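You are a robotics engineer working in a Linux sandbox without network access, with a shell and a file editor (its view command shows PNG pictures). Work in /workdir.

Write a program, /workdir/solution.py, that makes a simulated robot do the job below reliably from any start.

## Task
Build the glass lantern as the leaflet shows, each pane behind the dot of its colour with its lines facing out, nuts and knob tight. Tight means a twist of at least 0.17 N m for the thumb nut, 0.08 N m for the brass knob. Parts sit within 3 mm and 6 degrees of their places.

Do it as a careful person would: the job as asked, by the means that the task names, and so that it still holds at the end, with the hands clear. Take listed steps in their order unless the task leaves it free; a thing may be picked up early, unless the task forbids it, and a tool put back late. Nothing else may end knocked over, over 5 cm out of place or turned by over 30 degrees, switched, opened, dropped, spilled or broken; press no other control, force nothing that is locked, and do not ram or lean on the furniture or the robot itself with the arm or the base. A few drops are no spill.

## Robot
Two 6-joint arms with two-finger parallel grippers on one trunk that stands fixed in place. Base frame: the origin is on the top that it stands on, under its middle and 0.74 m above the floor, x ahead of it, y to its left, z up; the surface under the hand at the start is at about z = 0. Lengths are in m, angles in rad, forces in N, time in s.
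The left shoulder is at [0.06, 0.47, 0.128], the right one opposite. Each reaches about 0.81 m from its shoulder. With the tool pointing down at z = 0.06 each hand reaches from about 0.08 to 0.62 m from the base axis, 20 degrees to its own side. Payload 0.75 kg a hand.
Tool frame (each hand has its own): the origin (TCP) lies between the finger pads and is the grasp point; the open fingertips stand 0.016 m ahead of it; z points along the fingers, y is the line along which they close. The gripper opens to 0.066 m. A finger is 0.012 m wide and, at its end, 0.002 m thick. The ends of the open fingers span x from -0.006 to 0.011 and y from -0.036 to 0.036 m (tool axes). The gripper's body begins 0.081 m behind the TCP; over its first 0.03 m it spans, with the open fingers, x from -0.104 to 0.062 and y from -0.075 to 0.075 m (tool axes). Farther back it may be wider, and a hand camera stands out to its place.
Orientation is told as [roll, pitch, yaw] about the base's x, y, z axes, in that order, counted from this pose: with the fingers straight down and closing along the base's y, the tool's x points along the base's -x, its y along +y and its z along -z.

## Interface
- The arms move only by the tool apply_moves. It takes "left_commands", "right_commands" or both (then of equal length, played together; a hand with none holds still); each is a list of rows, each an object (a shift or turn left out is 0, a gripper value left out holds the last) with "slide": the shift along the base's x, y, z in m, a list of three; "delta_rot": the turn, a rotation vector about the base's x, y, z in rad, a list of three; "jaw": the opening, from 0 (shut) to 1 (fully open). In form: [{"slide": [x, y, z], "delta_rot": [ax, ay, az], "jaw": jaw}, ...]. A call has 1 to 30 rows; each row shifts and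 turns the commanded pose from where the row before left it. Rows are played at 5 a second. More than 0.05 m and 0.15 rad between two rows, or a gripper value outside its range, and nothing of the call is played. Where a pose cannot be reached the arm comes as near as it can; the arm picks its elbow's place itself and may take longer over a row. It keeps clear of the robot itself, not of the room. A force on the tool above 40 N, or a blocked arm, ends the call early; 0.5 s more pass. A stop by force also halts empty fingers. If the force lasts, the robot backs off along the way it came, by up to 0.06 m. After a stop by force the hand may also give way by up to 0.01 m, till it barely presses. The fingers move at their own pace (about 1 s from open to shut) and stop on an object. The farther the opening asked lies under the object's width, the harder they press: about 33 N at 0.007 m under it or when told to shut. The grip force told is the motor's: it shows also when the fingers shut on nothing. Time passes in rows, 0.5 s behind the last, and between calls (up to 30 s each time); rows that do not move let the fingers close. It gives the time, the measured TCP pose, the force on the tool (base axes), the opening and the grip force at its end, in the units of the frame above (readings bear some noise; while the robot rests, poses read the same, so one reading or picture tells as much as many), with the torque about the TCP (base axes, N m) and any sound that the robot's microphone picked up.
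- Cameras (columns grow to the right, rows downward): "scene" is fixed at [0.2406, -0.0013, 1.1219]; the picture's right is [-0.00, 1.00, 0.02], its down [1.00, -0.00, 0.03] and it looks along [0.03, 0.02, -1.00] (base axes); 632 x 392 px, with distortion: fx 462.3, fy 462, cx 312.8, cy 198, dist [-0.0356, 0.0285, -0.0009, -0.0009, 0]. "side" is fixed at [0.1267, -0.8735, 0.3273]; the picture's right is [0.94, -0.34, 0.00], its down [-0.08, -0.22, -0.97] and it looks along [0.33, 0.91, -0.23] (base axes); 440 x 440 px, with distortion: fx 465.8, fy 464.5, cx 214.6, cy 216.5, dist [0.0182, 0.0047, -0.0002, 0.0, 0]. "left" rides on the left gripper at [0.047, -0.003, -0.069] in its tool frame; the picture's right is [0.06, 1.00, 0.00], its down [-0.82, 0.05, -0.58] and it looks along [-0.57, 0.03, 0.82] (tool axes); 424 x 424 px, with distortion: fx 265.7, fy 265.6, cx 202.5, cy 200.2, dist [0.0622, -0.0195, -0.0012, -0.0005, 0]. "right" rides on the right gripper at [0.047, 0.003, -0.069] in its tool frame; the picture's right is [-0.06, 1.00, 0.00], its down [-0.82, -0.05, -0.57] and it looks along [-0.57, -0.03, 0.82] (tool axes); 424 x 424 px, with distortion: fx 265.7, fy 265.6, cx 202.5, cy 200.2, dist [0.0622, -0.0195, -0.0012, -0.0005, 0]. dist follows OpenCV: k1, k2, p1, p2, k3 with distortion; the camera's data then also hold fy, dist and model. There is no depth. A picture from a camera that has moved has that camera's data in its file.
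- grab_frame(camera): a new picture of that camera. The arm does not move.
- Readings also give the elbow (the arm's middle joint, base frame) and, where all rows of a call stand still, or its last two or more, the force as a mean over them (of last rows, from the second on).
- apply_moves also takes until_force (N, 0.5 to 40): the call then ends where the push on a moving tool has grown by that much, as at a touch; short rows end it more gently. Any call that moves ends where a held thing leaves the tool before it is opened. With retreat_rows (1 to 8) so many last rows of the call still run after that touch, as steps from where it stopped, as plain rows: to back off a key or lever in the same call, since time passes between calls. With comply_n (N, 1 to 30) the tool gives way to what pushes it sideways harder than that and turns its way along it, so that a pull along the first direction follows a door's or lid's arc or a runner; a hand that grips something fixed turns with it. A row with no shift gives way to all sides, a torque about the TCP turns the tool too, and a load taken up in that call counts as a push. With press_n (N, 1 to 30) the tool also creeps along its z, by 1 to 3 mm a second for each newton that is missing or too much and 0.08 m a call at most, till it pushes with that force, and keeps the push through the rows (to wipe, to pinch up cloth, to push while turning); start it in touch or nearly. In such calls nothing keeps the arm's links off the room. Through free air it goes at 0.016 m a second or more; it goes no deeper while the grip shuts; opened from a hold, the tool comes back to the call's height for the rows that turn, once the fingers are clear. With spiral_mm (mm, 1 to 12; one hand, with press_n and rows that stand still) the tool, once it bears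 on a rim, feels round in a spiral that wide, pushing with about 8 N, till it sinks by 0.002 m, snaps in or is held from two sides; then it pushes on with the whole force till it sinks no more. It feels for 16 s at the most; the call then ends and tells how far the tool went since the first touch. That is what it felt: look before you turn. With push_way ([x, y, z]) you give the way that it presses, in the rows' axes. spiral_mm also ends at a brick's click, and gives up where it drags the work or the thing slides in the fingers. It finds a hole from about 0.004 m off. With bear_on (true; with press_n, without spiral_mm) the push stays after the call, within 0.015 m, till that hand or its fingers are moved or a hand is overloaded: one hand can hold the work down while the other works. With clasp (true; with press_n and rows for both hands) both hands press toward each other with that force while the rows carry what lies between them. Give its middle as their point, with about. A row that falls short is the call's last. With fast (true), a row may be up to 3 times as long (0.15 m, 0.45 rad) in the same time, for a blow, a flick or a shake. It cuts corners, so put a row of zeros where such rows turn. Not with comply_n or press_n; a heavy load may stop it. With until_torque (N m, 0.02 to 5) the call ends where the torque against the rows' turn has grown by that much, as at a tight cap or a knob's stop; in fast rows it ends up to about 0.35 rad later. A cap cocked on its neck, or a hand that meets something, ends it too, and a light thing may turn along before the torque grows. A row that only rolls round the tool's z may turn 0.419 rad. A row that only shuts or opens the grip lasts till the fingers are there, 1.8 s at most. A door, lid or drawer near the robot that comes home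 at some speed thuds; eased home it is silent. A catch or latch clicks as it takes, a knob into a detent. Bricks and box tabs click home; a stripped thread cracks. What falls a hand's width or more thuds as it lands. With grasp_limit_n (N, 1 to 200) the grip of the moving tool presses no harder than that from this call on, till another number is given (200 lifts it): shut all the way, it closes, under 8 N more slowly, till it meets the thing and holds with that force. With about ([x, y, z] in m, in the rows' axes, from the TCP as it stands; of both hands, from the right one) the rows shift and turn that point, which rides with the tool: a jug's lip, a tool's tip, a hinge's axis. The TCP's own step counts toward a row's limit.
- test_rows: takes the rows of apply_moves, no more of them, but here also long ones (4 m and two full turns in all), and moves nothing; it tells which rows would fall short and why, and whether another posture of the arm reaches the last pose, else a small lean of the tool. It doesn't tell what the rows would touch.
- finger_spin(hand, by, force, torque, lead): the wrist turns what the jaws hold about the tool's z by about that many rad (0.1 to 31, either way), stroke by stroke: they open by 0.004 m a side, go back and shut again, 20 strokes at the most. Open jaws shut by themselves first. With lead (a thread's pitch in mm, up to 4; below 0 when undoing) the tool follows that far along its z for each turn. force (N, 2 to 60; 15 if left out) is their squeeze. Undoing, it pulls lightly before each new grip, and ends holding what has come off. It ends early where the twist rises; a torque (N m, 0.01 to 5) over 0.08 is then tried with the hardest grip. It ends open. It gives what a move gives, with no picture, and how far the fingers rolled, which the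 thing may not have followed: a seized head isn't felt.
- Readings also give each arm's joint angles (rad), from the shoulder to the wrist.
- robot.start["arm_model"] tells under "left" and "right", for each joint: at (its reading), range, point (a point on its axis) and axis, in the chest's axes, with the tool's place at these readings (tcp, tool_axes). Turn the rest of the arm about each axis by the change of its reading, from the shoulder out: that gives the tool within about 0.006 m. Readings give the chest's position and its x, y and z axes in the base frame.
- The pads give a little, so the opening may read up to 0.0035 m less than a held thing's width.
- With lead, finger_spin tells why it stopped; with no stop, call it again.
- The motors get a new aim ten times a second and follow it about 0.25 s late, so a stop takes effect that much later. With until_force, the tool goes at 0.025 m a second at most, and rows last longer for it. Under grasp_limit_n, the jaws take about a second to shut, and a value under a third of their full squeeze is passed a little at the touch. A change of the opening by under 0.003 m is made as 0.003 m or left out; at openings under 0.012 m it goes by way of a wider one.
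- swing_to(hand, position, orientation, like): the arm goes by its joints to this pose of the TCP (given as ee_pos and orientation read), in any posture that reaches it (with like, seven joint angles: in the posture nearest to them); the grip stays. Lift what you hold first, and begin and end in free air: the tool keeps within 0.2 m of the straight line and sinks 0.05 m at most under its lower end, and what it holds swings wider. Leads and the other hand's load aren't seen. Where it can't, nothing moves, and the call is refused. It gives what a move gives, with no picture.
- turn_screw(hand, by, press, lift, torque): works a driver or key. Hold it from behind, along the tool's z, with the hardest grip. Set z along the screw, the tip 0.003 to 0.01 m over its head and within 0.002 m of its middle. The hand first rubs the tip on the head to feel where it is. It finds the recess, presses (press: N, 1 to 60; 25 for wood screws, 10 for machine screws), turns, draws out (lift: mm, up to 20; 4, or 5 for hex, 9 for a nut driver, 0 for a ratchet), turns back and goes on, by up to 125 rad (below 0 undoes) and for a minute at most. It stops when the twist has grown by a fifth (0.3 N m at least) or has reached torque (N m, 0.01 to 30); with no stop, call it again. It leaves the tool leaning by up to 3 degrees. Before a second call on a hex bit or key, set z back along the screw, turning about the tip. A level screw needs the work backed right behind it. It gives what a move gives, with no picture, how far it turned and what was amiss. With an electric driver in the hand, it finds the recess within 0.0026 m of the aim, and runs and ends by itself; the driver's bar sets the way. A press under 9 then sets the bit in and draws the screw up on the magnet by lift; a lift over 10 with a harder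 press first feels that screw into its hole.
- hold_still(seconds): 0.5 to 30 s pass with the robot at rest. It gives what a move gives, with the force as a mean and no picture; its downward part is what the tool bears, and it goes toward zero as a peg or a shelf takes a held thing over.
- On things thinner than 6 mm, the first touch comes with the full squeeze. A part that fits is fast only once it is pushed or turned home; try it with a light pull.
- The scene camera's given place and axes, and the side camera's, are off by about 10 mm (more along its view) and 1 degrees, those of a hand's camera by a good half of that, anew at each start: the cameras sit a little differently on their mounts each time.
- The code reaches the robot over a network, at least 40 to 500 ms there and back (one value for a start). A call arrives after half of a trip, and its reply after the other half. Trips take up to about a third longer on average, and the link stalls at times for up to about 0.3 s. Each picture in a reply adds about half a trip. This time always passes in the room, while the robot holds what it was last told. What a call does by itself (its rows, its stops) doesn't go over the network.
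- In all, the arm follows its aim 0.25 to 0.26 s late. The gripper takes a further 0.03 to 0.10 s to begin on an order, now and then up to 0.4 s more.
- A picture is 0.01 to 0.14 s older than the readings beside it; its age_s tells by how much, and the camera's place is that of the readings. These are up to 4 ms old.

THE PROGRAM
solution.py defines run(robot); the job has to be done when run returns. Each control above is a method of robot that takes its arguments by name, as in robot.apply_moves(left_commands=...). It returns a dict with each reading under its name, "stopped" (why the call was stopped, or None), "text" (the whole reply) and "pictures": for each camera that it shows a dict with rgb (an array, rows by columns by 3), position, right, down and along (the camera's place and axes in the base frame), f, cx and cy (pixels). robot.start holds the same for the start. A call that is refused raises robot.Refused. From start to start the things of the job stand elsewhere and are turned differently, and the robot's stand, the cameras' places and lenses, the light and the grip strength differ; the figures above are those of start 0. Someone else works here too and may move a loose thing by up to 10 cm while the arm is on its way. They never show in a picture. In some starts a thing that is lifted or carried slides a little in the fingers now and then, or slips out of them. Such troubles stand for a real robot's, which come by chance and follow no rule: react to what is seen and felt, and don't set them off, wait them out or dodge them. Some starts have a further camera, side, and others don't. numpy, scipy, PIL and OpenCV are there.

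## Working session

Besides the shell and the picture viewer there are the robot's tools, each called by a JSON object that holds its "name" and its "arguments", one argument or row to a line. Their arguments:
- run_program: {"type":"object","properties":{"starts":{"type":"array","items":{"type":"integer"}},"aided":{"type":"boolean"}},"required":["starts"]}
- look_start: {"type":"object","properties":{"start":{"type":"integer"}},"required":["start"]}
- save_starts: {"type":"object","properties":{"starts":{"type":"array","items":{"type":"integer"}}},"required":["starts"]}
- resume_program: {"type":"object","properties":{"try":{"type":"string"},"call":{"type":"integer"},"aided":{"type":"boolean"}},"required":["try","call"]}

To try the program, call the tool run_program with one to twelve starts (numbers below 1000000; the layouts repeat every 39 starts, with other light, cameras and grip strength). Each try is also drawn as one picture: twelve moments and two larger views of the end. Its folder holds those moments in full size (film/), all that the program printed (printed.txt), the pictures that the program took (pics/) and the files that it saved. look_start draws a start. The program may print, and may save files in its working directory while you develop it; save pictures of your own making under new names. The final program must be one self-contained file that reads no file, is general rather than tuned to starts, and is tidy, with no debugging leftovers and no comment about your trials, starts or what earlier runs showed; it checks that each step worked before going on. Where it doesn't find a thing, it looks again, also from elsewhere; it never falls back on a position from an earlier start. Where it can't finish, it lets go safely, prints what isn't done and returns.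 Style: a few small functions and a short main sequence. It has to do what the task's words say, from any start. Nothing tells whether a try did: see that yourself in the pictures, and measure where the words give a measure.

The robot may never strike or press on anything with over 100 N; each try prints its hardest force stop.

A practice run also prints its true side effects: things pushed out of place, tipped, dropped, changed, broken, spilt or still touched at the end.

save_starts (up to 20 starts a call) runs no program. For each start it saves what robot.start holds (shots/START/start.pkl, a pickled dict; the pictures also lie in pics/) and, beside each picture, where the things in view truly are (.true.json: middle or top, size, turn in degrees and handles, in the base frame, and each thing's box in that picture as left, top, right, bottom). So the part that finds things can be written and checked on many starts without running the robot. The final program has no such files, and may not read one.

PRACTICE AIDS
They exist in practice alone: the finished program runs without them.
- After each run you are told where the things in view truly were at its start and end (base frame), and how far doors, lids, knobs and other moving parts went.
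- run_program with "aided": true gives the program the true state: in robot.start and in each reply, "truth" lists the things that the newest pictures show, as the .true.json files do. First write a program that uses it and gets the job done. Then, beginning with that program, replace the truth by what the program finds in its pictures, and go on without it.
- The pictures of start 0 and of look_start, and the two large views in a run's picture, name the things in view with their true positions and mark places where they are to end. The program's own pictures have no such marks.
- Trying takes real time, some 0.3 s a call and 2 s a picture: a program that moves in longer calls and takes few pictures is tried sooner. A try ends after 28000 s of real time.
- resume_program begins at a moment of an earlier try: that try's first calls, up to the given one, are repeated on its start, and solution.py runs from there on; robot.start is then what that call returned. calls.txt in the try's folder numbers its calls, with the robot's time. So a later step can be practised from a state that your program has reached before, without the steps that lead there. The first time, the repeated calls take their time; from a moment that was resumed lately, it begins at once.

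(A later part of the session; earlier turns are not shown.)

```bash
cd /workdir; cat src/j_build.py
```

```text
# ---------------------------------------------------------------- building

Seat = collections.namedtuple("Seat", "name kind anchor local entry colour torque", defaults=(None, 0))
LEVER = {"pane": 0.029, "ring": ROD_CIRCLE, "post": 0.015}
PROBES = [np.zeros(3)] * 2 + [r * heading(a * np.pi / 2) for r in (1, 2) for a in (1, 3, 0, 2, 0.5, 2.5, 1.5, 3.5)]
PITCH = 0.002


def seats_of(dots):
    """The leaflet's steps after the first: which part goes where, and how far above its seat its guide begins."""
    eaves = BASE_TOP + POST_HEIGHT
    return ([Seat("cup", "cup", "base", pose(BASE_TOP * Z), 0.005), Seat("candle", "candle", "base", pose(0.0255 * Z), 0.0265)]
            + [Seat("post %d" % (k + 1), "post", "base", upright(RODS[k] + BASE_TOP * Z, (k + 3.5) * SIXTH), ROD_TOPS[k] - BASE_TOP)
               for k in range(6)]
            + [Seat(colour + " pane", "pane", "base", upright(PANE_CIRCLE * heading(k * SIXTH) + RAIL_TOP * Z, (k - 1.5) * SIXTH),
                    eaves - RAIL_TOP, colour) for k, colour in enumerate(dots)]
            + [Seat("top ring", "ring", "base", pose(eaves * Z), max(ROD_TOPS) - eaves)]
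            + [Seat("thumb nut %d" % (k // 2 + 1), "nut", "base", pose(RODS[k] + (eaves + RING_HEIGHT) * Z),
                    ROD_TOPS[k] - eaves - RING_HEIGHT, torque=0.26) for k in (1, 3, 5)]
            + [Seat("cap", "cap", "ring", pose(0.002 * Z), 0.006), Seat("knob", "knob", "cap", pose(0.0376 * Z), 0.007, torque=0.14)])


def locate(bench, seat, view=None):
    """Where a seat is, corrected by a view if one is given."""
    anchor = bench.seated(seat.anchor)[0]
    if view:
        see_lantern(bench, view)
        if anchor.kind == "cap":
            see_standing(bench, view, anchor)
    return anchor.pose @ seat.local


def fetch(bench, seat):
    """Takes the part for a seat, by way of a place on the table if no one arm can do it. Gives the arm and the seat."""
    def best_way(parts):
        ways = [plan(bench, part, locate(bench, seat), seat.entry + 0.012, seat.torque > 0) for part in parts]
        return min(ways, key=lambda way: way.cost)

    parts = [part for part in bench.loose(seat.kind) if part.colour == seat.colour]
    if not parts:
        raise Trouble("no %s was found" % seat.kind)
    way = best_way(parts)
    if not way.arm and not HANDLING[seat.kind].turns:
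        owner = min(bench.arms, key=lambda arm: apart(pose(arm.shoulder), locate(bench, seat)))
        part = min(parts, key=lambda part: apart(pose(owner.shoulder), part.pose))
        shift_part(bench, part, lambda spots: sum(weight * (norm((spots - arm.shoulder)[:, :2], axis=1) - 0.555).clip(0)
                                                  for arm in bench.arms for weight in [30 if arm is owner else 5]),
                   lambda spot: best_way([Part(part.kind, spot)]).arm)
        way = best_way([part])
    if not way.arm:
        raise Trouble("no arm can bring the %s to its place" % seat.kind)
    seat = seat._replace(local=seat.local @ inv(locate(bench, seat)) @ way.seat)
    if bench.watcher is not way.arm:
        travel(bench, way.arm, way.arm.within_reach(lifted(way.seat @ way.hold, seat.entry + 0.04)), opening=OPEN)
        see_lantern(bench, snap(way.arm), 0.008)
        bench.watcher = way.arm
    take(bench, way)
    return way.arm, seat


def hover(bench, arm, seat):
    travel(bench, arm, carrying(arm, locate(bench, seat), seat.entry + 0.025, seat.entry))
    view = snap(arm)
    see_held(bench, view, arm)
    locate(bench, seat, view)


def line_up(bench, arm, seat, probe):
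    """Brings the held part just over the mouth of its guide, till the picture shows it there. Gives its height."""
    part, play = arm.held, HANDLING[seat.kind].play
    probe = pose(1.4 * play * probe)
    for attempt in range(12):
        goals = [carrying(arm, locate(bench, seat) @ probe, seat.entry + height, seat.entry) for height in (0.012, 0.004)]
        arm.go(*goals, stride=0.004, learn=0.45)
        view = snap(arm)
        see_held(bench, view, arm)
        shift, turn = offset_of(part, locate(bench, seat, view) @ probe)
        miss = norm(shift[:2] * ([0.6, 1] if seat.kind == "pane" else 1)) + 0.5 * abs(turn) * LEVER.get(seat.kind, 0)
        if miss < play * (1 + attempt / 8):
            break
    return shift[2]


def height_held(bench, arm, seat):
    see_held(bench, snap(arm), arm)
    return offset_of(arm.held, locate(bench, seat))[0][2]


def insert(bench, arm, seat):
    """Finds the mouth of the guide with the held part, and lowers the part to its seat."""
    hover(bench, arm, seat)
    for probe in PROBES:
        sink(arm, line_up(bench, arm, seat, probe) - seat.entry + 0.009)
        height = height_held(bench, arm, seat)
        if height < seat.entry - 0.0035:
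            break
    else:
        raise Trouble("the %s does not go in" % seat.name)
    for extra in (0.002, 0.006, 0.012):
        heights = np.linspace(height - 0.003, -extra, 4 + int(abs(height) / 0.005))
        arm.follow([carrying(arm, locate(bench, seat), h, seat.entry) for h in heights], learn=0)
        height = height_held(bench, arm, seat)
        if height < 0.0015:
            return


def stroke_for(bench, arm, T):
    """The turn about the upright that winds the wrist back from a pose, and the free stroke from there."""
    angles = np.linspace(-2.7, 2.7, 37) - (arm.joints(T) - arm.offsets)[5]
    free = [gap(hand(T @ upright(0 * Z, angle), 0.04), bench.fixtures) > 0.012 for angle in angles]
    runs = [[angle for angle, _ in run] for clear, run in itertools.groupby(zip(angles, free), lambda x: x[1]) if clear]
    if not runs:
        raise Trouble("the hand has no room to turn")
    longest = max(runs, key=len)
    return -longest[0], longest[-1] - longest[0]


def twist(arm, start, centre, angles, **options):
    """Turns the held part clockwise from a pose, following its thread down with a light push."""
    path = [lifted(turned_about(start, centre, -angle * Z), -0.002 - PITCH * angle / (2 * np.pi)) for angle in angles]
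    return arm.follow(path, learn=0, **options)


def tighten(arm, centre, torque):
    """Turns on in small steps till the twist is reached; tells whether it was."""
    start = arm.tcp
    for angle in np.arange(1, 16) * 0.015:
        twist(arm, start, centre, [angle] * 2)
        if arm.reply[arm.side + "_wrist_torque"][2] > torque:
            arm.follow([arm.tcp], learn=0)
            return True
    return False


def screw_on(bench, arm, seat):
    """Sets the held part on its thread, and turns it stroke by stroke till it is tight."""
    part = arm.held
    back, stroke = stroke_for(bench, arm, carrying(arm, locate(bench, seat), 0, 0))
    seat = seat._replace(local=seat.local @ upright(0 * Z, back))
    hold = hold_of(seat.kind, bearing((inv(arm.grip)[:3, :3] @ DOWN)[:, 0]))
    hover(bench, arm, seat)
    sink(arm, line_up(bench, arm, seat, np.zeros(3)) - seat.entry + 0.004)
    for _ in range(int(2 * np.pi * 0.016 / PITCH / stroke)):
        centre = locate(bench, seat)[:3, 3]
        if not twist(arm, arm.tcp, centre, np.arange(0.1, stroke, 0.1), until_torque=0.6 * seat.torque):
            if tighten(arm, centre, seat.torque):
                return
        see_held(bench, snap(arm), arm)
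        let_go(arm)
        part.pose = pose(part.pose[:3, 3], locate(bench, seat)[:3, :3])
        arm.go(lifted(part.pose @ hold, 0.004))
        view = snap(arm)
        locate(bench, seat, view)
        see_standing(bench, view, part)
        close_in(bench, arm, part, hold, (0, 0, 0))
    raise Trouble("the %s does not get tight" % seat.name)


def install(bench, seat):
    """Brings a part to its seat, lets go, and checks that it sits there."""
    arm, seat = fetch(bench, seat)
    part = arm.held
    (screw_on if seat.torque else insert)(bench, arm, seat)
    let_go(arm)
    rise(arm, 0.045)
    part.pose, part.seated = locate(bench, seat), True
    view = snap(arm)
    locate(bench, seat, view)
    share = see_standing(bench, view, part)
    shift, turn = offset_of(part, locate(bench, seat))
    print("RESULT", seat.name, (shift * 1e3).round(1), "%.1f deg, share %.2f" % (np.degrees(turn), share))
    if seat.kind != "cap":
        part.pose = locate(bench, seat)


def persist(bench, step, *arguments):
    """Tries a step, and after a mishap looks over the table and tries again."""
    for attempt in range(3):
        try:
            return step(bench, *arguments)
        except Trouble as trouble:
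            print("Trouble:", trouble)
            if any(arm.held for arm in bench.arms) or attempt == 2:
                raise
            for arm in bench.arms:
                if arm.tcp[2, 3] < 0.2:
                    arm.jaws(min(OPEN, arm.opening + 0.02))
                    rise(arm, 0.2 - arm.tcp[2, 3])
            if bench.dots:
                take_stock(bench)


def run(robot):
    bench = Bench(robot)
    persist(bench, place_base)
    for seat in seats_of(bench.dots):
        persist(bench, install, seat)
    for arm in bench.arms:
        park(bench, arm)
```

```bash
cd /workdir; cat src/c_vision.py src/d_shapes.py src/e_calibrate.py src/f_bench.py
```

```text
# ---------------------------------------------------------------- pictures

def camera_pose(picture):
    axes = np.array([picture["right"], picture["down"], picture["along"]]).T
    return pose(picture["position"], Rotation.from_matrix(axes).as_matrix())


def sample(image, uv):
    uv = uv.astype(np.float32)
    return cv2.remap(image, uv[..., 0], uv[..., 1], cv2.INTER_CUBIC, borderMode=cv2.BORDER_REPLICATE)


def grain_of(image, faint):
    """How clearly an edge runs through each pixel, as a vector at twice the angle of its normal."""
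    smooth = np.log(cv2.GaussianBlur(image.clip(0), (0, 0), 0.7) + 40)
    gx, gy = (cv2.Sobel(smooth, cv2.CV_32F, *order) for order in ((1, 0), (0, 1)))
    xx, yy, xy = (cv2.transform(a * b, np.ones((1, 3))) for a, b in ((gx, gx), (gy, gy), (gx, gy)))
    return np.dstack([xx - yy, 2 * xy]) / (xx + yy + faint)[..., None]


def tint_of(rgb):
    """Red over green, green over blue, and brightness, as logarithms."""
    return np.log(rgb.clip(0) + 12) @ np.array([[1, 0, 0], [-1, 1, 1], [0, -1, 0]], np.float32)


class View:
    """A picture with its lens, its camera's pose and the bodies that may hide what is behind them."""

    def __init__(self, picture):
        self.image = picture["rgb"].astype(np.float32)
        self.focal = np.array([picture["f"], picture.get("fy", picture["f"])])
        self.centre = np.array([picture["cx"], picture["cy"]])
        self.distortion = np.array(picture.get("dist", np.zeros(5)), float)
        self.pose = camera_pose(picture)
        self.blinds = []

    def project(self, points):
        p = carry(inv(self.pose), points)
        x, y = np.moveaxis(p[..., :2] / np.maximum(p[..., 2:], 1e-3), -1, 0).clip(-3, 3)
        k1, k2, p1, p2, k3 = self.distortion
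        r = np.minimum(x * x + y * y, 2)
        bulge = 1 + r * (k1 + r * (k2 + r * k3))
        return self.centre + self.focal * np.stack([x * bulge + 2 * p1 * x * y + p2 * (r + 2 * x * x),
                                                    y * bulge + 2 * p2 * x * y + p1 * (r + 2 * y * y)], -1)

    def rays(self, uv):
        flat = cv2.undistortPoints(((uv - self.centre) / self.focal).reshape(-1, 1, 2), np.eye(3), self.distortion)
        return np.c_[flat.reshape(-1, 2), np.ones(len(flat))] @ self.pose[:3, :3].T

    def grain(self):
        return cv2.GaussianBlur(grain_of(self.image, 0.1), (0, 0), 1.2)

    def unhidden(self):
        """A mask of the pixels that the blinds leave free."""
        height, width = self.image.shape[:2]
        uv = np.stack(np.meshgrid(np.arange(2.0, width, 4), np.arange(2.0, height, 4)), -1)
        free = self.shows(self.pose[:3, 3] + self.rays(uv)).reshape(uv.shape[:2]).astype(np.float32)
        return cv2.resize(cv2.erode(free, np.ones((3, 3))), (width, height))

    def frames(self, uv):
        return ((uv > 3) & (uv < np.array(self.image.shape[1::-1]) - 4)).all(-1)

    def shows(self, points, others=()):
        seen = self.frames(self.project(points))
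        for solid in self.blinds + list(others):
            seen[seen] = ~solid.hides(points[seen], self.pose[:3, 3], 0.0015 if solid in self.blinds else 0.0005)
        return seen


# An outline is an array with a row for each point on an edge: the point, the edge's direction, a direction
# across it, and whether the picture gets brighter (1) or darker (-1) that way, or may do either (0).

def circle(radius, height, count, change=0, at=np.zeros(3)):
    angles = (np.arange(count) + 0.5) * 2 * np.pi / count
    out = heading(angles)
    return np.c_[at + radius * out + height * Z, heading(angles + np.pi / 2), out, np.full(count, change)]


def segment(a, b, across, count, change=0):
    a, b = np.array(a, float), np.array(b, float)
    share = (np.arange(count)[:, None] + 0.5) / count
    return np.c_[a + share * (b - a), np.tile(np.r_[(b - a) / norm(b - a), across, change], (count, 1))]


def flanks(profile, eye, count, change=0, at=np.zeros(3)):
    """The silhouette of a body of revolution."""
    lines, eye = [np.zeros((0, 10))], eye - at
    for (r0, z0), (r1, z1) in zip(profile, profile[1:]):
        cosine = (r0 + (r1 - r0) * (eye[2] - z0) / (z1 - z0 + 1e-9)) / (norm(eye[:2]) + 1e-9)
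        for side in (1, -1) if abs(cosine) < 1 else ():
            out = heading(bearing(eye) + side * np.arccos(cosine))
            lines.append(segment(at + r0 * out + z0 * Z, at + r1 * out + z1 * Z, out, count, change))
    return np.vstack(lines)


def outline_in(view, shape, T, others=()):
    """What a view shows of a shape's outline at a pose: points, pixels, normals and brightness changes."""
    eye = carry(inv(T), view.pose[:3, 3])
    outline = shape.outline(eye)
    for solid in () if shape.clear else shape.solids:
        outline = outline[~solid.hides(outline[:, :3], eye, -0.0002)]
    outline = outline[view.shows(carry(T, outline[:, :3]), others)]
    points = carry(T, outline[:, :3])
    uv = view.project(points)
    along, across = (view.project(points + 1e-4 * outline[:, i:i + 3] @ T[:3, :3].T) - uv for i in (3, 6))
    normal = along[:, ::-1] * [1, -1] / (norm(along, axis=1, keepdims=True) + 1e-12)
    return points, uv, normal * np.where((normal * across).sum(1) < 0, -1, 1)[:, None], outline[:, 9]


def nearest_edges(view, uv, normal, change, span):
    """For each pixel, how far along its normal the likeliest edge lies, and how clear that edge is."""
    steps = np.arange(-span - 1, span + 1.01, 0.5)
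    line = uv[:, None] + steps[:, None] * normal[:, None]
    profile = sum(sample(view.image, line + side * normal[:, None, ::-1] * [1, -1]) for side in (-1, 0, 1)) / 3
    slope = profile[:, 2:] - profile[:, :-2]
    strength = norm(slope, axis=2) * (change[:, None] * slope.sum(2) >= 0)
    strength *= 100 / (profile[:, 1:-1].max(2).clip(0) + 40)
    before, peak, after, steps = strength[:, :-2], strength[:, 1:-1], strength[:, 2:], steps[2:-2]
    score = np.minimum(peak, 25) * ((peak >= before) & (peak > after)) * np.exp(-(steps / span) ** 2)
    best = np.arange(len(uv)), score.argmax(1)
    bend = np.minimum(before[best] - 2 * peak[best] + after[best], -1e-6)
    clarity = np.clip((peak[best] - 3) / 12, 0, 1) * (score[best] > 0)
    return (steps[best[1]] + 0.25 * (before[best] - after[best]) / bend) * (clarity > 0), clarity


def fit(views, shape, T, freedom, frame=None, spans=(8, 5, 3, 2, 2), others=()):
    """Shifts and turns a pose till the shape's outline lies on the edges in the views.

    The freedom is the expected error along and about the frame's axes. Gives the new pose, the share of the
    outline that found an edge, and the information matrix."""
    frame = T if frame is None else frame
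    local, prior, x = inv(frame) @ T, np.diag(1 / np.array(freedom) ** 2), np.zeros(6)
    for span in spans:
        moved, rows = frame @ motion(x), []
        for view in views:
            points, uv, normal, change = outline_in(view, shape, moved @ local, others)
            if len(points):
                pull = np.stack([((view.project(points + 1e-5 * axis) - uv) * normal).sum(1) / 1e-5
                                 for axis in moved[:3, :3].T], 1)
                rows.append(np.c_[pull, np.cross(carry(inv(moved), points), pull),
                                  np.stack(nearest_edges(view, uv, normal, change, span), 1)])
        if sum(map(len, rows)) < 10:
            return T, 0.0, prior
        rows = np.vstack(rows)
        J, offset, clarity, dx = rows[:, :6], rows[:, 6], rows[:, 7], np.zeros(6)
        for _ in range(4):
            weight = 2 * clarity / (1 + (3 * (offset - J @ dx) / span) ** 2) ** 2
            information = J.T @ (J * weight[:, None]) + prior
            dx = np.linalg.solve(information, J.T @ (weight * offset) - prior @ x)
        x += dx
    return frame @ motion(x) @ local, np.mean((np.abs(offset - J @ dx) < 1) * np.sqrt(clarity)), information


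def scan(views, shape, T, reach, others=(), count=4):
    """The shifts of a pose, up to the reach along each axis, that put most of the outline on edges."""
    step = min(3 * norm(view.pose[:3, 3] - carry(T, shape.solids[0].middle)) / view.focal[0] for view in views)
    axes = [np.linspace(-r, r, 1 + 2 * min(int(r / step + 0.5), 16)) * (r > step / 2) for r in reach]
    shifts = np.stack(np.meshgrid(*axes, indexing="ij"), -1)
    score = np.zeros(shifts.shape[:3])
    for view in views:
        points, _, normal, _ = outline_in(view, shape, T, others)
        for point, (nx, ny) in list(zip(points, normal))[::1 + len(points) // 150]:
            u, v = np.moveaxis(view.project(point + shifts).round().astype(int), -1, 0)
            grain = view.grain[v.clip(0, len(view.grain) - 1), u.clip(0, view.grain.shape[1] - 1)]
            score += grain @ [nx * nx - ny * ny, 2 * nx * ny]
    peaks = score == ndimage.maximum_filter(score, 3)
    return [pose(shift) @ T for shift in shifts[peaks][np.argsort(-score[peaks])[:count]]]


# ---------------------------------------------------------------- the parts

COLOURS = ["red", "orange", "yellow", "green", "blue", "purple"]
BASE_RADIUS, BASE_TOP, RAIL_TOP = 0.0954, 0.02, 0.0246
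POST_HEIGHT, PANE_HEIGHT, RING_HEIGHT = 0.106, 0.1, 0.008
RING_RADIUS, RING_BORE, ROD_CIRCLE = 0.088, 0.03, 0.072
PANE_CIRCLE = ROD_CIRCLE * np.cos(SIXTH / 2)
RODS = [ROD_CIRCLE * heading((k + 0.5) * SIXTH) for k in range(6)]
ROD_TOPS = [0.131, 0.143] * 3


class Shape:
    def __init__(self, outline, *solids, clear=False):
        self.outline, self.solids, self.clear = outline, solids, clear


def rim(radius, near, far, eye, count, change=0):
    """A circle that lies at one height on the eye's side, and at another beyond."""
    line = circle(radius, far, count, change)
    line[line[:, 6:9] @ eye > radius, 2] = near
    return line


def base_outline(eye):
    lines = [rim(BASE_RADIUS, 0.0017, BASE_TOP - 0.0033, eye, 90, 1)]
    for k in range(6):
        out, along = heading(k * SIXTH), heading(k * SIXTH + np.pi / 2)
        lines.append(circle(0.0096, BASE_TOP + 0.0003, 14, -1, 0.08 * out))
        for side in (1, -1):
            middle = (PANE_CIRCLE + side * 0.002) * out + RAIL_TOP * Z
            lines.append(segment(middle - 0.026 * along, middle + 0.026 * along, side * out, 8, -1))
    return np.vstack(lines)


def post_outline(eye):
    """The grooves open a sixth of a turn to either side of the post's x axis."""
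    skin = np.vstack([circle(0.012, POST_HEIGHT, 40), circle(0.012, 0, 24),
                      flanks([(0.012, 0), (0.012, POST_HEIGHT)], eye, 20)])
    lines, top = [circle(0.0034, POST_HEIGHT, 14, 1)], POST_HEIGHT * Z
    for angle in (SIXTH, -SIXTH):
        out, along = heading(angle), heading(angle + np.pi / 2)
        skin = skin[skin[:, 6:9] @ out < 0.95]
        lines.append(segment(0.006 * out - 0.003 * along + top, 0.006 * out + 0.003 * along + top, out, 6))
        for wall in (0.0035 * along, -0.0035 * along):
            lines.append(segment(0.0067 * out + wall + top, 0.011 * out + wall + top, -wall / norm(wall), 6))
            lines.append(segment(0.0115 * out + wall, 0.0115 * out + wall + top, -wall / norm(wall), 6))
    return np.vstack(lines + [skin])


def pane_outline(eye):
    """The lined face looks along the pane's y axis."""
    lines, top = [], PANE_HEIGHT * Z
    for side in (1, -1):
        face, end = side * 0.003 * Y, side * 0.029 * X
        for level in (0 * Z, top):
            lines.append(segment(level + face - 0.028 * X, level + face + 0.028 * X, side * Y, 16))
            lines.append(segment(level + end - 0.002 * Y, level + end + 0.002 * Y, side * X, 4))
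        lines += [segment(end + edge, end + edge + top, side * X, 12) for edge in (face, -face)]
    return np.vstack(lines)


def ring_outline(eye):
    lines = [rim(RING_RADIUS, 0.0006, RING_HEIGHT - 0.0006, eye, 160), rim(RING_BORE, RING_HEIGHT, 0, eye, 60)]
    return np.vstack(lines + [circle(0.0036, RING_HEIGHT, 16, 1, rod) for rod in RODS])


def cup_outline(eye):
    foot = circle(0.0242, 0, 36)
    return np.vstack([foot[foot[:, 6:9] @ eye > 0.025], circle(0.025, 0.032, 36), circle(0.0219, 0.032, 36),
                      circle(0.022, 0.0055, 36), flanks([(0.0242, 0), (0.025, 0.032)], eye, 8)])


def turned_shape(profiles, circles):
    """A shape from convex (radius, height) profiles and its sharp rims as (radius, height)."""
    rims = [circle(r, z, 12 + int(r * 900)) for r, z in circles]
    return Shape(lambda eye: np.vstack(rims + [flanks(profile, eye, 8) for profile in profiles]),
                 *[lathe(profile, sides=16) for profile in profiles])


SHAPES = {
    "base": Shape(base_outline, lathe([(BASE_RADIUS, 0), (BASE_RADIUS, BASE_TOP - 0.0033)], sides=24),
                  *[lathe([(0.003, BASE_TOP), (0.003, top)], rod, 6) for rod, top in zip(RODS, ROD_TOPS)]),
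    "cup": Shape(cup_outline, lathe([(0.0242, 0), (0.025, 0.032)], sides=16), clear=True),
    "candle": turned_shape([[(0.02, 0), (0.02, 0.0485)]], [(0.02, 0), (0.02, 0.0485)]),
    "post": Shape(post_outline, lathe([(0.012, 0), (0.012, POST_HEIGHT)])),
    "pane": Shape(pane_outline, box((-0.029, 0.029), (-0.003, 0.003), (0, PANE_HEIGHT))),
    "ring": Shape(ring_outline, lathe([(RING_RADIUS, 0), (RING_RADIUS, RING_HEIGHT)], sides=36), clear=True),
    "nut": turned_shape([[(0.0125, 0), (0.0125, 0.012)]], [(0.0125, 0), (0.0125, 0.012), (0.003, 0.012)]),
    "cap": turned_shape([[(0.034, 0.006), (0.034, 0.0075)], [(0.0213, 0), (0.0213, 0.0267)],
                         [(0.026, 0.0267), (0.003, 0.0376)], [(0.003, 0.0376), (0.003, 0.0445)]],
                        [(0.034, 0.0075), (0.026, 0.0267)]),
    "knob": turned_shape([[(0.0085, 0), (0.0085, 0.0105)], [(0.0125, 0.0105), (0.0125, 0.023), (0.001, 0.0295)]],
                         [(0.0085, 0), (0.0125, 0.0105), (0.0125, 0.023)]),
}


class Part:
    def __init__(self, kind, T, colour=None):
        self.kind, self.pose, self.colour = kind, T, colour
        self.seated = kind == "base"

    @property
    def radius(self):
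        return norm(self.shape.solids[0].points[:, :2], axis=1).max()

    @property
    def shape(self):
        return SHAPES[self.kind]

    @property
    def solids(self):
        return [solid.at(self.pose) for solid in self.shape.solids]


def solids_of(parts):
    return [solid for part in parts for solid in part.solids]


# ---------------------------------------------------------------- looking and calibrating

Sighting = collections.namedtuple("Sighting", "view seen weight place")


def hand_view(arm, picture):
    """The view of a hand's camera, at its true pose."""
    view = View(picture)
    view.told, view.reading = view.pose, arm.reading
    arm.q = arm.joints(view.told @ inv(arm.bracket))
    arm.carry_along()
    view.pose = arm.tcp @ arm.mount
    view.blinds = fingers(arm.tcp, arm.opening)
    return view


def snap(arm):
    return hand_view(arm, arm.robot.grab_frame(camera=arm.side)["pictures"][arm.side])


def viewpoint(arm, target, azimuth, lean, distance):
    """A tool pose whose camera has the target in the clear part of its picture."""
    axes = tool_axes(azimuth, lean)
    eye = target - distance * axes @ [-np.sin(0.35), 0, np.cos(0.35)]
    return arm.within_reach(pose(eye - axes @ arm.mount[:3, 3], axes), target)


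def match_readings(arm):
    """Finds the camera's bracket and the steady shift between the readings and the places told with pictures."""
    views = [sighting.view for sighting in arm.sightings]
    terms = np.vstack([np.c_[view.reading[:3, :3], np.eye(3)] for view in views] + [0.1 * np.eye(6)[3:]])
    sums = np.concatenate([(view.told - view.reading)[:3, 3] for view in views] + [np.zeros(3)])
    place, arm.shift = np.linalg.lstsq(terms, sums, rcond=None)[0].reshape(2, 3)
    axes = Rotation.from_matrix([(inv(view.reading) @ view.told)[:3, :3] for view in views]).mean()
    arm.bracket = pose(place, axes.as_matrix())


def calibrate(arms, places):
    """Solves for the joint offsets, the cameras' mounts and the places where the base has stood."""
    starts = [upright(T[:3, 3] * [1, 1, 0], bearing(T[:3, 0])) for T in places]
    spread = np.r_[np.tile([0.03] * 6 + [0.005] * 3 + [0.01] * 3, 2), np.tile([0.05, 0.05, 0.2], len(places))]
    joints = [[arm.joints(sighting.view.told @ inv(arm.bracket)) for sighting in arm.sightings] for arm in arms]

    def unpack(x):
        return x[:24].reshape(2, 2, 6), [T @ upright([a, b, 0], c) for T, (a, b, c) in zip(starts, x[24:].reshape(-1, 3))]

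    def misfit(x):
        errors, poses = unpack(x)
        return np.concatenate([x / spread] + [
            weight @ six_of(inv(arm.forward(q + offsets) @ arm.bracket @ motion(shift) @ seen) @ poses[place])
            for arm, (offsets, shift), angles in zip(arms, errors, joints)
            for q, (_, seen, weight, place) in zip(angles, arm.sightings)])

    errors, places[:] = unpack(least_squares(misfit, 0 * spread, x_scale=spread, loss="soft_l1", f_scale=2).x)
    for arm, (offsets, shift) in zip(arms, errors):
        arm.offsets, arm.mount = offsets, arm.bracket @ motion(shift)


def record_sighting(arm, view, T, information, place):
    floor = np.diag([2e-4] * 3 + [5e-4] * 3) ** 2
    weight = np.linalg.cholesky(inv(inv(information) + floor)).T
    arm.sightings.append(Sighting(view, inv(view.pose) @ T, weight, place))
    match_readings(arm)


# ---------------------------------------------------------------- the bench

CELL = 0.002
CELLS = np.dstack(np.meshgrid(np.arange(-0.03, 0.82, CELL), np.arange(-0.64, 0.64, CELL), [0.0], indexing="ij"))
LOW_THINGS = Solid([(x, y, z) for x in (-0.1, 0.9) for y in (-0.9, 0.9) for z in (0, 0.05)])


class Bench:
    """The arms, and all that is known to stand on the table."""

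    def __init__(self, robot):
        self.arms = [Arm(robot, "left"), Arm(robot, "right")]
        self.base = Part("base", pose())
        self.parts, self.places, self.dots = [], [], []
        self.stands = [lathe([(0.046, 0), (0.046, 0.05)]), lathe([(0.022, 0), (0.022, 0.6)])]
        self.stands += [lathe([(0.105, 0), (0.105, 0.1)], arm.shoulder * [1, 1, 0]) for arm in self.arms]
        self.walls = []
        self.clutter = np.ones(CELLS.shape[:2])
        self.surveys = 0
        self.watcher = None

    @property
    def fixtures(self):
        return self.stands + self.walls

    def obstacles(self, *without):
        return self.fixtures + solids_of(part for part in self.parts if part not in without)

    def loose(self, kind):
        return [part for part in self.parts if part.kind == kind and not part.seated]

    def seated(self, kind):
        return [part for part in self.parts if part.kind == kind and part.seated]

    def from_clutter(self, points):
        """How far points on the table are from the holders and from things that are no part of the job."""
        cells = np.moveaxis((points - CELLS[0, 0])[..., :2] / CELL, -1, 0)
        return ndimage.map_coordinates(self.clutter, cells, order=1, mode="nearest")

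    def room(self, points, *without):
        """How far points on the table are from anything at all."""
        distances = [solid.distance(points + Z * 0.007) for solid in self.obstacles(*without)]
        return np.min(distances + [self.from_clutter(points)], axis=0)

    def shift_lantern(self, change):
        for part in self.parts:
            if part.seated:
                part.pose = change @ part.pose


def load_of(arm, T, opening):
    """The hand and what it holds, at a pose."""
    held = [solid.at(T @ arm.grip) for solid in arm.held.shape.solids] if arm.held else []
    return hand(T, opening) + held


def park_pose(arm):
    return pose(arm.shoulder * [1, 1.17, 0] + [0.19, 0, 0.28], tool_axes(0.0))


def route(bench, arm, goal):
    """Corners of a way to the goal that rises, crosses over everything and comes down."""
    obstacles, start, ways = bench.obstacles(arm.held) + [LOW_THINGS], arm.tcp, []
    for pull, height in itertools.product((0, 0.25, 0.5), (0.1, 0.15, 0.19, 0.23, 0.27, 0.31)):
        corners = [arm.within_reach(lifted(T, max(0, height - T[2, 3]))) for T in (start, goal)]
        if pull:
            middle = arm.line(*corners)
            middle = middle[len(middle) // 2]
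            corners.insert(1, pose(pull * (park_pose(arm) - middle)[:3, 3] * [1, 1, 0]) @ middle)
        path = [T for pair in zip(corners, corners[1:]) for T in arm.line(*pair)]
        room = 0.03
        for T in path:
            room = gap(load_of(arm, T, OPEN), obstacles, room) if arm.reaches(T) else -1
            if room < 0:
                break
        ways.append((room, corners))
        if room > 0.022:
            break
    room, corners = max(ways, key=lambda way: round(way[0] / 0.003))
    if room < 0:
        raise Trouble("no free way for the %s arm" % arm.side)
    return corners + [goal] * int(corners[-1][2, 3] > goal[2, 3] + 0.001)


def park(bench, arm):
    if apart(arm.tcp, park_pose(arm)) > 0.05:
        arm.go(*route(bench, arm, park_pose(arm)), opening=None if arm.held else OPEN)


def travel(bench, arm, goal, **options):
    for other in bench.arms:
        if other is not arm:
            park(bench, other)
    arm.go(*route(bench, arm, goal), **options)
```

```bash
cd /workdir; cat src/g_find.py
```

```text
# ---------------------------------------------------------------- finding things

Look = collections.namedtuple("Look", "count levels top radius tint share")
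LOOKS = {
    "base": Look(1, [0], 0.017, BASE_RADIUS, (-0.12, -0.2, -0.8), 0.6),
    "ring": Look(1, [0.016], RING_HEIGHT, RING_RADIUS, (0.15, -0.05, -0.8), 0.4),
    "post": Look(6, [0.014], POST_HEIGHT, 0.012, (0.19, -0.03, -1.15), 0.62),
    "pane": Look(6, [0.012], PANE_HEIGHT, 0.003, None, 0.47),
    "cap": Look(1, [0], 0.0075, 0.034, (0.55, 0.3, -0.6), 0.55),
    "candle": Look(1, [0], 0.0485, 0.02, (-0.13, -0.19, 0.2), 0.5),
    "cup": Look(1, [0], 0.032, 0.0235, (-0.06, -0.09, -0.14), 0.33),
    "nut": Look(3, [0, 0.014], 0.012, 0.0125, (0.05, 0.4, -0.15), 0.55),
    "knob": Look(1, [0], 0.02, 0.0125, (0.09, 0.45, -0.35), 0.55),
}
HUES = {"red": -0.1, "orange": 0.95, "yellow": 1.55, "green": 2.2, "blue": -2.05, "purple": -1.2}
LEAFLET = (0.19, 0.42, 0.21)


def wood_tint(view):
    """The tint of the table top in a view: that of the brighter half of what it shows at table level."""
    cells = CELLS[20:260:4, 20:-20:4].reshape(-1, 3)
    uv = view.project(cells[view.shows(cells)])
    if len(uv) < 20:
        uv = np.argwhere(view.unhidden[::8, ::8] > 0.9)[:, ::-1] * 8
    tints = tint_of(sample(view.image, uv[None])[0])
    return np.median(tints[tints[:, 2] >= np.median(tints[:, 2])], axis=0)


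class Survey:
    """Views from above, laid over each other on level planes: what is at a plane's height comes out sharp."""

    def __init__(self, views):
        self.views, self.layers = views, {}
        for view in views:
            view.wood = wood_tint(view)

    def from_above(self, height):
        """For each view: its picture on the plane, and how well it sees each cell."""
        cells = cv2.resize(CELLS, None, fx=0.2, fy=0.2, interpolation=cv2.INTER_AREA) + height * Z
        for view in self.views:
            ray = view.pose[:3, 3] - cells
            weight = 0.09 * ray[..., 2] ** 4 / norm(ray, axis=2) ** 6
            maps = cv2.resize(np.dstack([view.project(cells), weight]).astype(np.float32), CELLS.shape[1::-1])
            yield view, sample(view.image, maps), maps[..., 2] * sample(view.unhidden, maps).clip(0, 1)

    def layer(self, height):
        """The mean grain and the mean tint, against the wood's, on a plane."""
        if height not in self.layers:
            total, weights = 0, 0.02
            for view, image, weight in self.from_above(height):
                total = total + np.dstack([grain_of(image, 0.3), tint_of(image) - view.wood]) * weight[..., None]
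                weights = weights + weight
            self.layers[height] = np.split(total / weights[..., None], [2], axis=2)
        return self.layers[height]

    def covered(self):
        """The cells where the views agree that something other than the bare table is seen."""
        odd, weights = 0, 0.002
        for view, image, weight in self.from_above(0.004):
            red, green, bright = np.moveaxis(cv2.GaussianBlur(tint_of(image) - view.wood, (0, 0), 1), -1, 0)
            odd = odd + weight * ((abs(red - 0.25 * green) > 0.06) | (abs(green - 0.1) > 0.27) | (bright < -0.8))
            weights = weights + weight
        return odd > 0.6 * weights

    def nearest(self, point, count):
        """The views that show a point best."""
        views = [view for view in self.views if view.shows(point[None])[0]]
        return sorted(views, key=lambda view: norm((view.pose[:3, 3] - point) * [1.5, 1.5, 1]))[:count]

    def tints(self, points):
        """The tints of some neighbouring points in each of the nearest views."""
        views = [view for view in self.nearest(points.mean(0), 9) if view.shows(points).all()][:5]
        return np.array([tint_of(sample(view.image, view.project(points)[None])[0]) - view.wood for view in views]
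                        or [0 * points])


def votes(grain, outline, yaws=(0,)):
    """For each cell, how much of a level outline lies on edges when its origin is there, and at which yaw."""
    size, maps = int(norm(outline[:, :2], axis=1).max() / CELL) + 2, []
    for yaw in yaws:
        kernels = np.zeros((2, 2 * size + 1, 2 * size + 1), np.float32)
        points, normals = (outline[:, i:i + 3] @ rot(Z * yaw).T for i in (0, 6))
        for (x, y, _), (nx, ny, _) in zip((points / CELL).round().astype(int) + size, normals):
            kernels[:, x, y] += np.array([ny * ny - nx * nx, 2 * nx * ny]) / len(outline)
        maps.append(sum(cv2.filter2D(grain[..., i].copy(), -1, kernels[i], borderType=cv2.BORDER_CONSTANT) for i in (0, 1)))
    return np.max(maps, axis=0), np.array(yaws)[np.argmax(maps, axis=0)]


def disc_mean(image, radius):
    disc = cv2.getStructuringElement(cv2.MORPH_ELLIPSE, (2 * int(radius / CELL) + 1,) * 2).astype(np.float32)
    return cv2.filter2D(image, -1, disc / disc.sum())


def peaks(score, count):
    spots = np.argwhere(score == ndimage.maximum_filter(score, 17))
    return [tuple(spot) for spot in spots[np.argsort(-score[tuple(spots.T)])[:count]]]


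def proposals(survey, kind, count):
    """Likely poses of a kind of part, the likeliest first, each with its score."""
    look, found = LOOKS[kind], []
    for level in look.levels:
        grain, tint = survey.layer(level + look.top)
        if kind == "pane":
            top = np.vstack([segment(side * Y - 0.028 * X, side * Y + 0.028 * X, Y, 28) for side in (0.003, -0.003)])
            score, yaw = votes(grain, top, np.arange(0, np.pi, np.pi / 30))
            score += 0.4 * norm(disc_mean(tint, 0.002)[..., :2], axis=2).clip(0, 0.7)
        else:
            score, yaw = votes(grain, circle(look.radius, 0, 120))
            score -= norm((disc_mean(tint, 0.8 * look.radius) - look.tint) * [1, 0.7, 0.4], axis=2)
        found += [(score[spot], upright(CELLS[spot] + level * Z, yaw[spot])) for spot in peaks(score, count)]
    return sorted(found, key=lambda pair: -pair[0])[:count]


def has_hole(survey, T, top):
    """Whether the middle of a brass part's top is much darker than the rest of it."""
    spots = np.vstack([circle(r, top, 8)[:, :3] for r in (0.0007, 0.002, 0.0035, 0.007)])
    brightness = survey.tints(carry(T, spots))[..., 2]
    return np.median(np.median(brightness[:, 24:], axis=1) - brightness[:, :24].min(1)) > 0.55


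def is_clear(survey, T, top):
    """Whether the wood's own colour shows through a part."""
    red, _, bright = np.median(survey.tints(carry(T, circle(0.014, top, 12)[:, :3])), axis=(0, 1))
    return -0.2 < red < 0.06 and bright > -0.6


def examine(survey, kind, T):
    """Fits a part to the nearest views; gives its pose and the share of its outline that they show."""
    look, shape, turns = LOOKS[kind], SHAPES[kind], HANDLING[kind].turns
    views = survey.nearest(carry(T, look.top * Z), 4)
    if not views:
        return T, 0
    yaws = {"post": np.arange(12) * np.pi / 6, "ring": np.arange(20) * SIXTH / 20}.get(kind, [0])
    freedom = [0.003, 0.003, 0.002, FIXED, FIXED, 0.2 if turns else FIXED]
    T = max((fit(views, shape, T @ upright(0 * Z, yaw), freedom, spans=(4, 3, 2)) for yaw in yaws), key=lambda x: x[1])[0]
    if kind in ("nut", "knob") and has_hole(survey, T, look.top) != (kind == "nut"):
        return T, 0
    if kind == "cup" and not is_clear(survey, T, look.top):
        return T, 0
    return T, np.mean([fit([view], shape, T, [0.0015] * 3 + [FIXED] * 3, spans=(3, 2, 2))[1] for view in views])


def find_parts(bench, survey, kind, count):
    """Up to so many parts of a kind that stand where nothing else is known to be."""
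    look, found = LOOKS[kind], []
    for score, T in proposals(survey, kind, 3 * look.count + 6):
        top = carry(T, look.top * Z)
        if score > -0.05 and all(solid.distance(top) > 0.004 for solid in bench.obstacles()):
            if apart(T, bench.base.pose) > BASE_RADIUS:
                T, share = examine(survey, kind, T)
                found += [(share + score / 2, T)] if share > look.share else []
    parts = []
    for _, T in sorted(found, key=lambda pair: -pair[0]):
        if all(apart(T, part.pose) > 0.02 for part in parts):
            parts.append(Part(kind, T))
    return parts[:count]


def name_colours(tints, names):
    """Gives each of the tints another of the names, by its hue."""
    misfit = [[abs(wrap(bearing(tint) - HUES[name])) ** 2 for name in names] for tint in tints]
    return [names[index] for index in linear_sum_assignment(misfit)[1]]


def lines_on(survey, T, others):
    """How clearly thin upright lines show near the top of the face that looks along a pane's y axis."""
    points = carry(T, np.dstack(np.meshgrid(np.arange(-0.023, 0.0231, 0.001), [0.003], np.arange(0.08, 0.094, 0.002), indexing="ij")).reshape(47, 3, -1).transpose(0, 2, 1))
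    seen = []
    for view in survey.views:
        eye = carry(inv(T), view.pose[:3, 3]) - 0.087 * Z
        if eye[1] > 0.25 * norm(eye) and view.shows(points[::4].reshape(-1, 3), others).all():
            profile = np.log(sample(view.image, view.project(points)).clip(0) + 20).mean((1, 2))
            ridges = np.abs(profile - ndimage.median_filter(profile, 11, mode="nearest"))
            seen.append((eye[1] ** 0.5 / norm(eye) ** 1.5, np.sort(ridges)[-5:].mean()))
    return np.mean([ridge for _, ridge in sorted(seen)[-3:]]) if seen else np.nan


def read_panes(survey, panes, names):
    """Names the panes' colours, and turns each pose so that its y axis leaves the lined face."""
    tops = segment([-0.02, 0, PANE_HEIGHT], [0.02, 0, PANE_HEIGHT], Y, 9)[:, :3]
    tints = [np.median(survey.tints(carry(pane.pose, tops)), axis=(0, 1)) for pane in panes]
    half_turn, leads = upright(0 * Z, np.pi), []
    for pane, colour in zip(panes, name_colours(tints, names)):
        others = solids_of(other for other in panes if other is not pane)
        front, back = (lines_on(survey, T, others) + 0.01 for T in (pane.pose, pane.pose @ half_turn))
        pane.colour = colour
        leads.append(np.nan_to_num(np.log(front / back)).clip(-1, 1) * pane.pose[:3, 1])
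    for pane, lead in zip(panes, leads):
        if (lead + 0.7 * np.mean(leads, axis=0)) @ pane.pose[:3, 1] < 0:
            pane.pose = pane.pose @ half_turn


def read_dots(survey, base):
    spot = circle(0.003, BASE_TOP, 6)[:, :3]
    tints = [np.median(survey.tints(carry(base.pose, spot + 0.08 * heading(k * SIXTH))), axis=(0, 1)) for k in range(6)]
    return name_colours(tints, COLOURS)


def rod_lengths(survey, base):
    """For each rod, how clearly it goes on above the height of the short ones."""
    scores = np.zeros(6)
    for view, k in itertools.product(survey.views, range(6)):
        stretch = Shape(lambda eye: flanks([(0.003, 0.134), (0.003, 0.141)], eye, 4, at=RODS[k]))
        _, uv, normal, _ = outline_in(view, stretch, base.pose)
        for (u, v), (nx, ny) in zip(uv.round().astype(int), normal):
            scores[k] += view.grain[v, u] @ [nx * nx - ny * ny, 2 * nx * ny]
    return scores


def find_wall(survey):
    """The wall behind the table: the last long straight edge across it."""
    edge = np.vstack([segment(0.25 * side * Y, 0.52 * side * Y, X, 100) for side in (1, -1)])
    score, yaw = (values[:, len(CELLS[0]) // 2] for values in votes(survey.layer(0)[0], edge, np.arange(-4, 5) * 0.007))
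    row = np.argmax(score * (CELLS[:, 0, 0] > 0.62))
    return box((0, 0.1), (-1, 1), (0, 0.7)).at(upright(CELLS[row, 0, 0] * X, yaw[row]))


def find_leaflet(survey):
    """The leaflet's stand, a tent whose foot is a rectangle of white card."""
    depth, width, height = LEAFLET
    grain, tint = survey.layer(0)
    foot = np.vstack([segment(-width / 2 * Y, width / 2 * Y, X, 200)] + [
        segment(side * Y, side * Y + depth * X, Y, 80) for side in (width / 2, -width / 2)])
    score, yaw = votes(grain, foot, np.arange(-0.3, 0.301, 0.015))
    card = cv2.boxFilter((tint[..., 1] < -0.15) * (tint[..., 2] > -0.6) * 1.0, -1, (int(width / CELL), 40), anchor=(-1, 0))
    spot = peaks(score + 0.5 * card, 1)[0]
    tent = Solid([(x, y, z) for x, z in ((0, 0), (depth, 0), (0.65 * depth, height)) for y in (-width / 2, width / 2)])
    return tent.at(upright(CELLS[spot], yaw[spot]))


def find_clutter(bench, survey):
    """For each cell, the distance to whatever else covers the table: holders, and things that are no part of the job."""
    mask = survey.covered()
    for solid in bench.fixtures + solids_of(part for part in bench.parts if part.pose[2, 3] < 0.006):
        mask[mask] = solid.distance(CELLS[mask] + solid.points[:, 2].min() * Z + 0.001 * Z) > 0.01
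    return CELL * ndimage.distance_transform_edt(~ndimage.binary_opening(mask, np.ones((7, 7))))


def survey_poses(arm, round_):
    """Where a hand goes to look over its half of the table; each round looks from somewhat other places."""
    inward = -np.sign(arm.shoulder[1])
    fan = np.array([76, 50, 24, -2]) - 9 * (round_ % 2)
    stations = [(0.42, 0, a) for a in fan] + [(0.2, 0, a) for a in fan[::-1]] + [(0.47, 2.5, a) for a in fan]
    stations += [(0.29, 2.7, a) for a in fan[-1] + np.array([-8, 27, 62])]
    height, swing = 0.29 - 0.01 * (round_ % 2), -0.35 * (round_ % 3)
    return [arm.within_reach(pose(arm.shoulder * [1, 1, 0] + radius * heading(inward * np.radians(angle)) + height * Z,
                                  tool_axes(inward * (np.radians(angle) + turn + swing))))
            for radius, turn, angle in stations]


def take_stock(bench):
    """Looks over the whole table, and finds anew every part that is not yet in its place."""
    views = []
    for arm in bench.arms:
        for T in survey_poses(arm, bench.surveys):
            if arm.reaches(T) and gap(hand(T, OPEN), bench.fixtures) > 0.02:
                travel(bench, arm, T, opening=OPEN)
                views.append(snap(arm))
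    bench.surveys += 1
    read_table(bench, Survey(views))


def read_table(bench, survey):
    bench.walls = [find_wall(survey), find_leaflet(survey)]
    bench.parts = [part for part in bench.parts if part.seated]
    for kind, look in LOOKS.items():
        if len(bench.seated(kind)) < look.count:
            bench.parts += find_parts(bench, survey, kind, look.count - len(bench.seated(kind)))
    if bench.loose("pane"):
        taken = [pane.colour for pane in bench.seated("pane")]
        read_panes(survey, bench.loose("pane"), [colour for colour in COLOURS if colour not in taken])
    bench.clutter = find_clutter(bench, survey)
```

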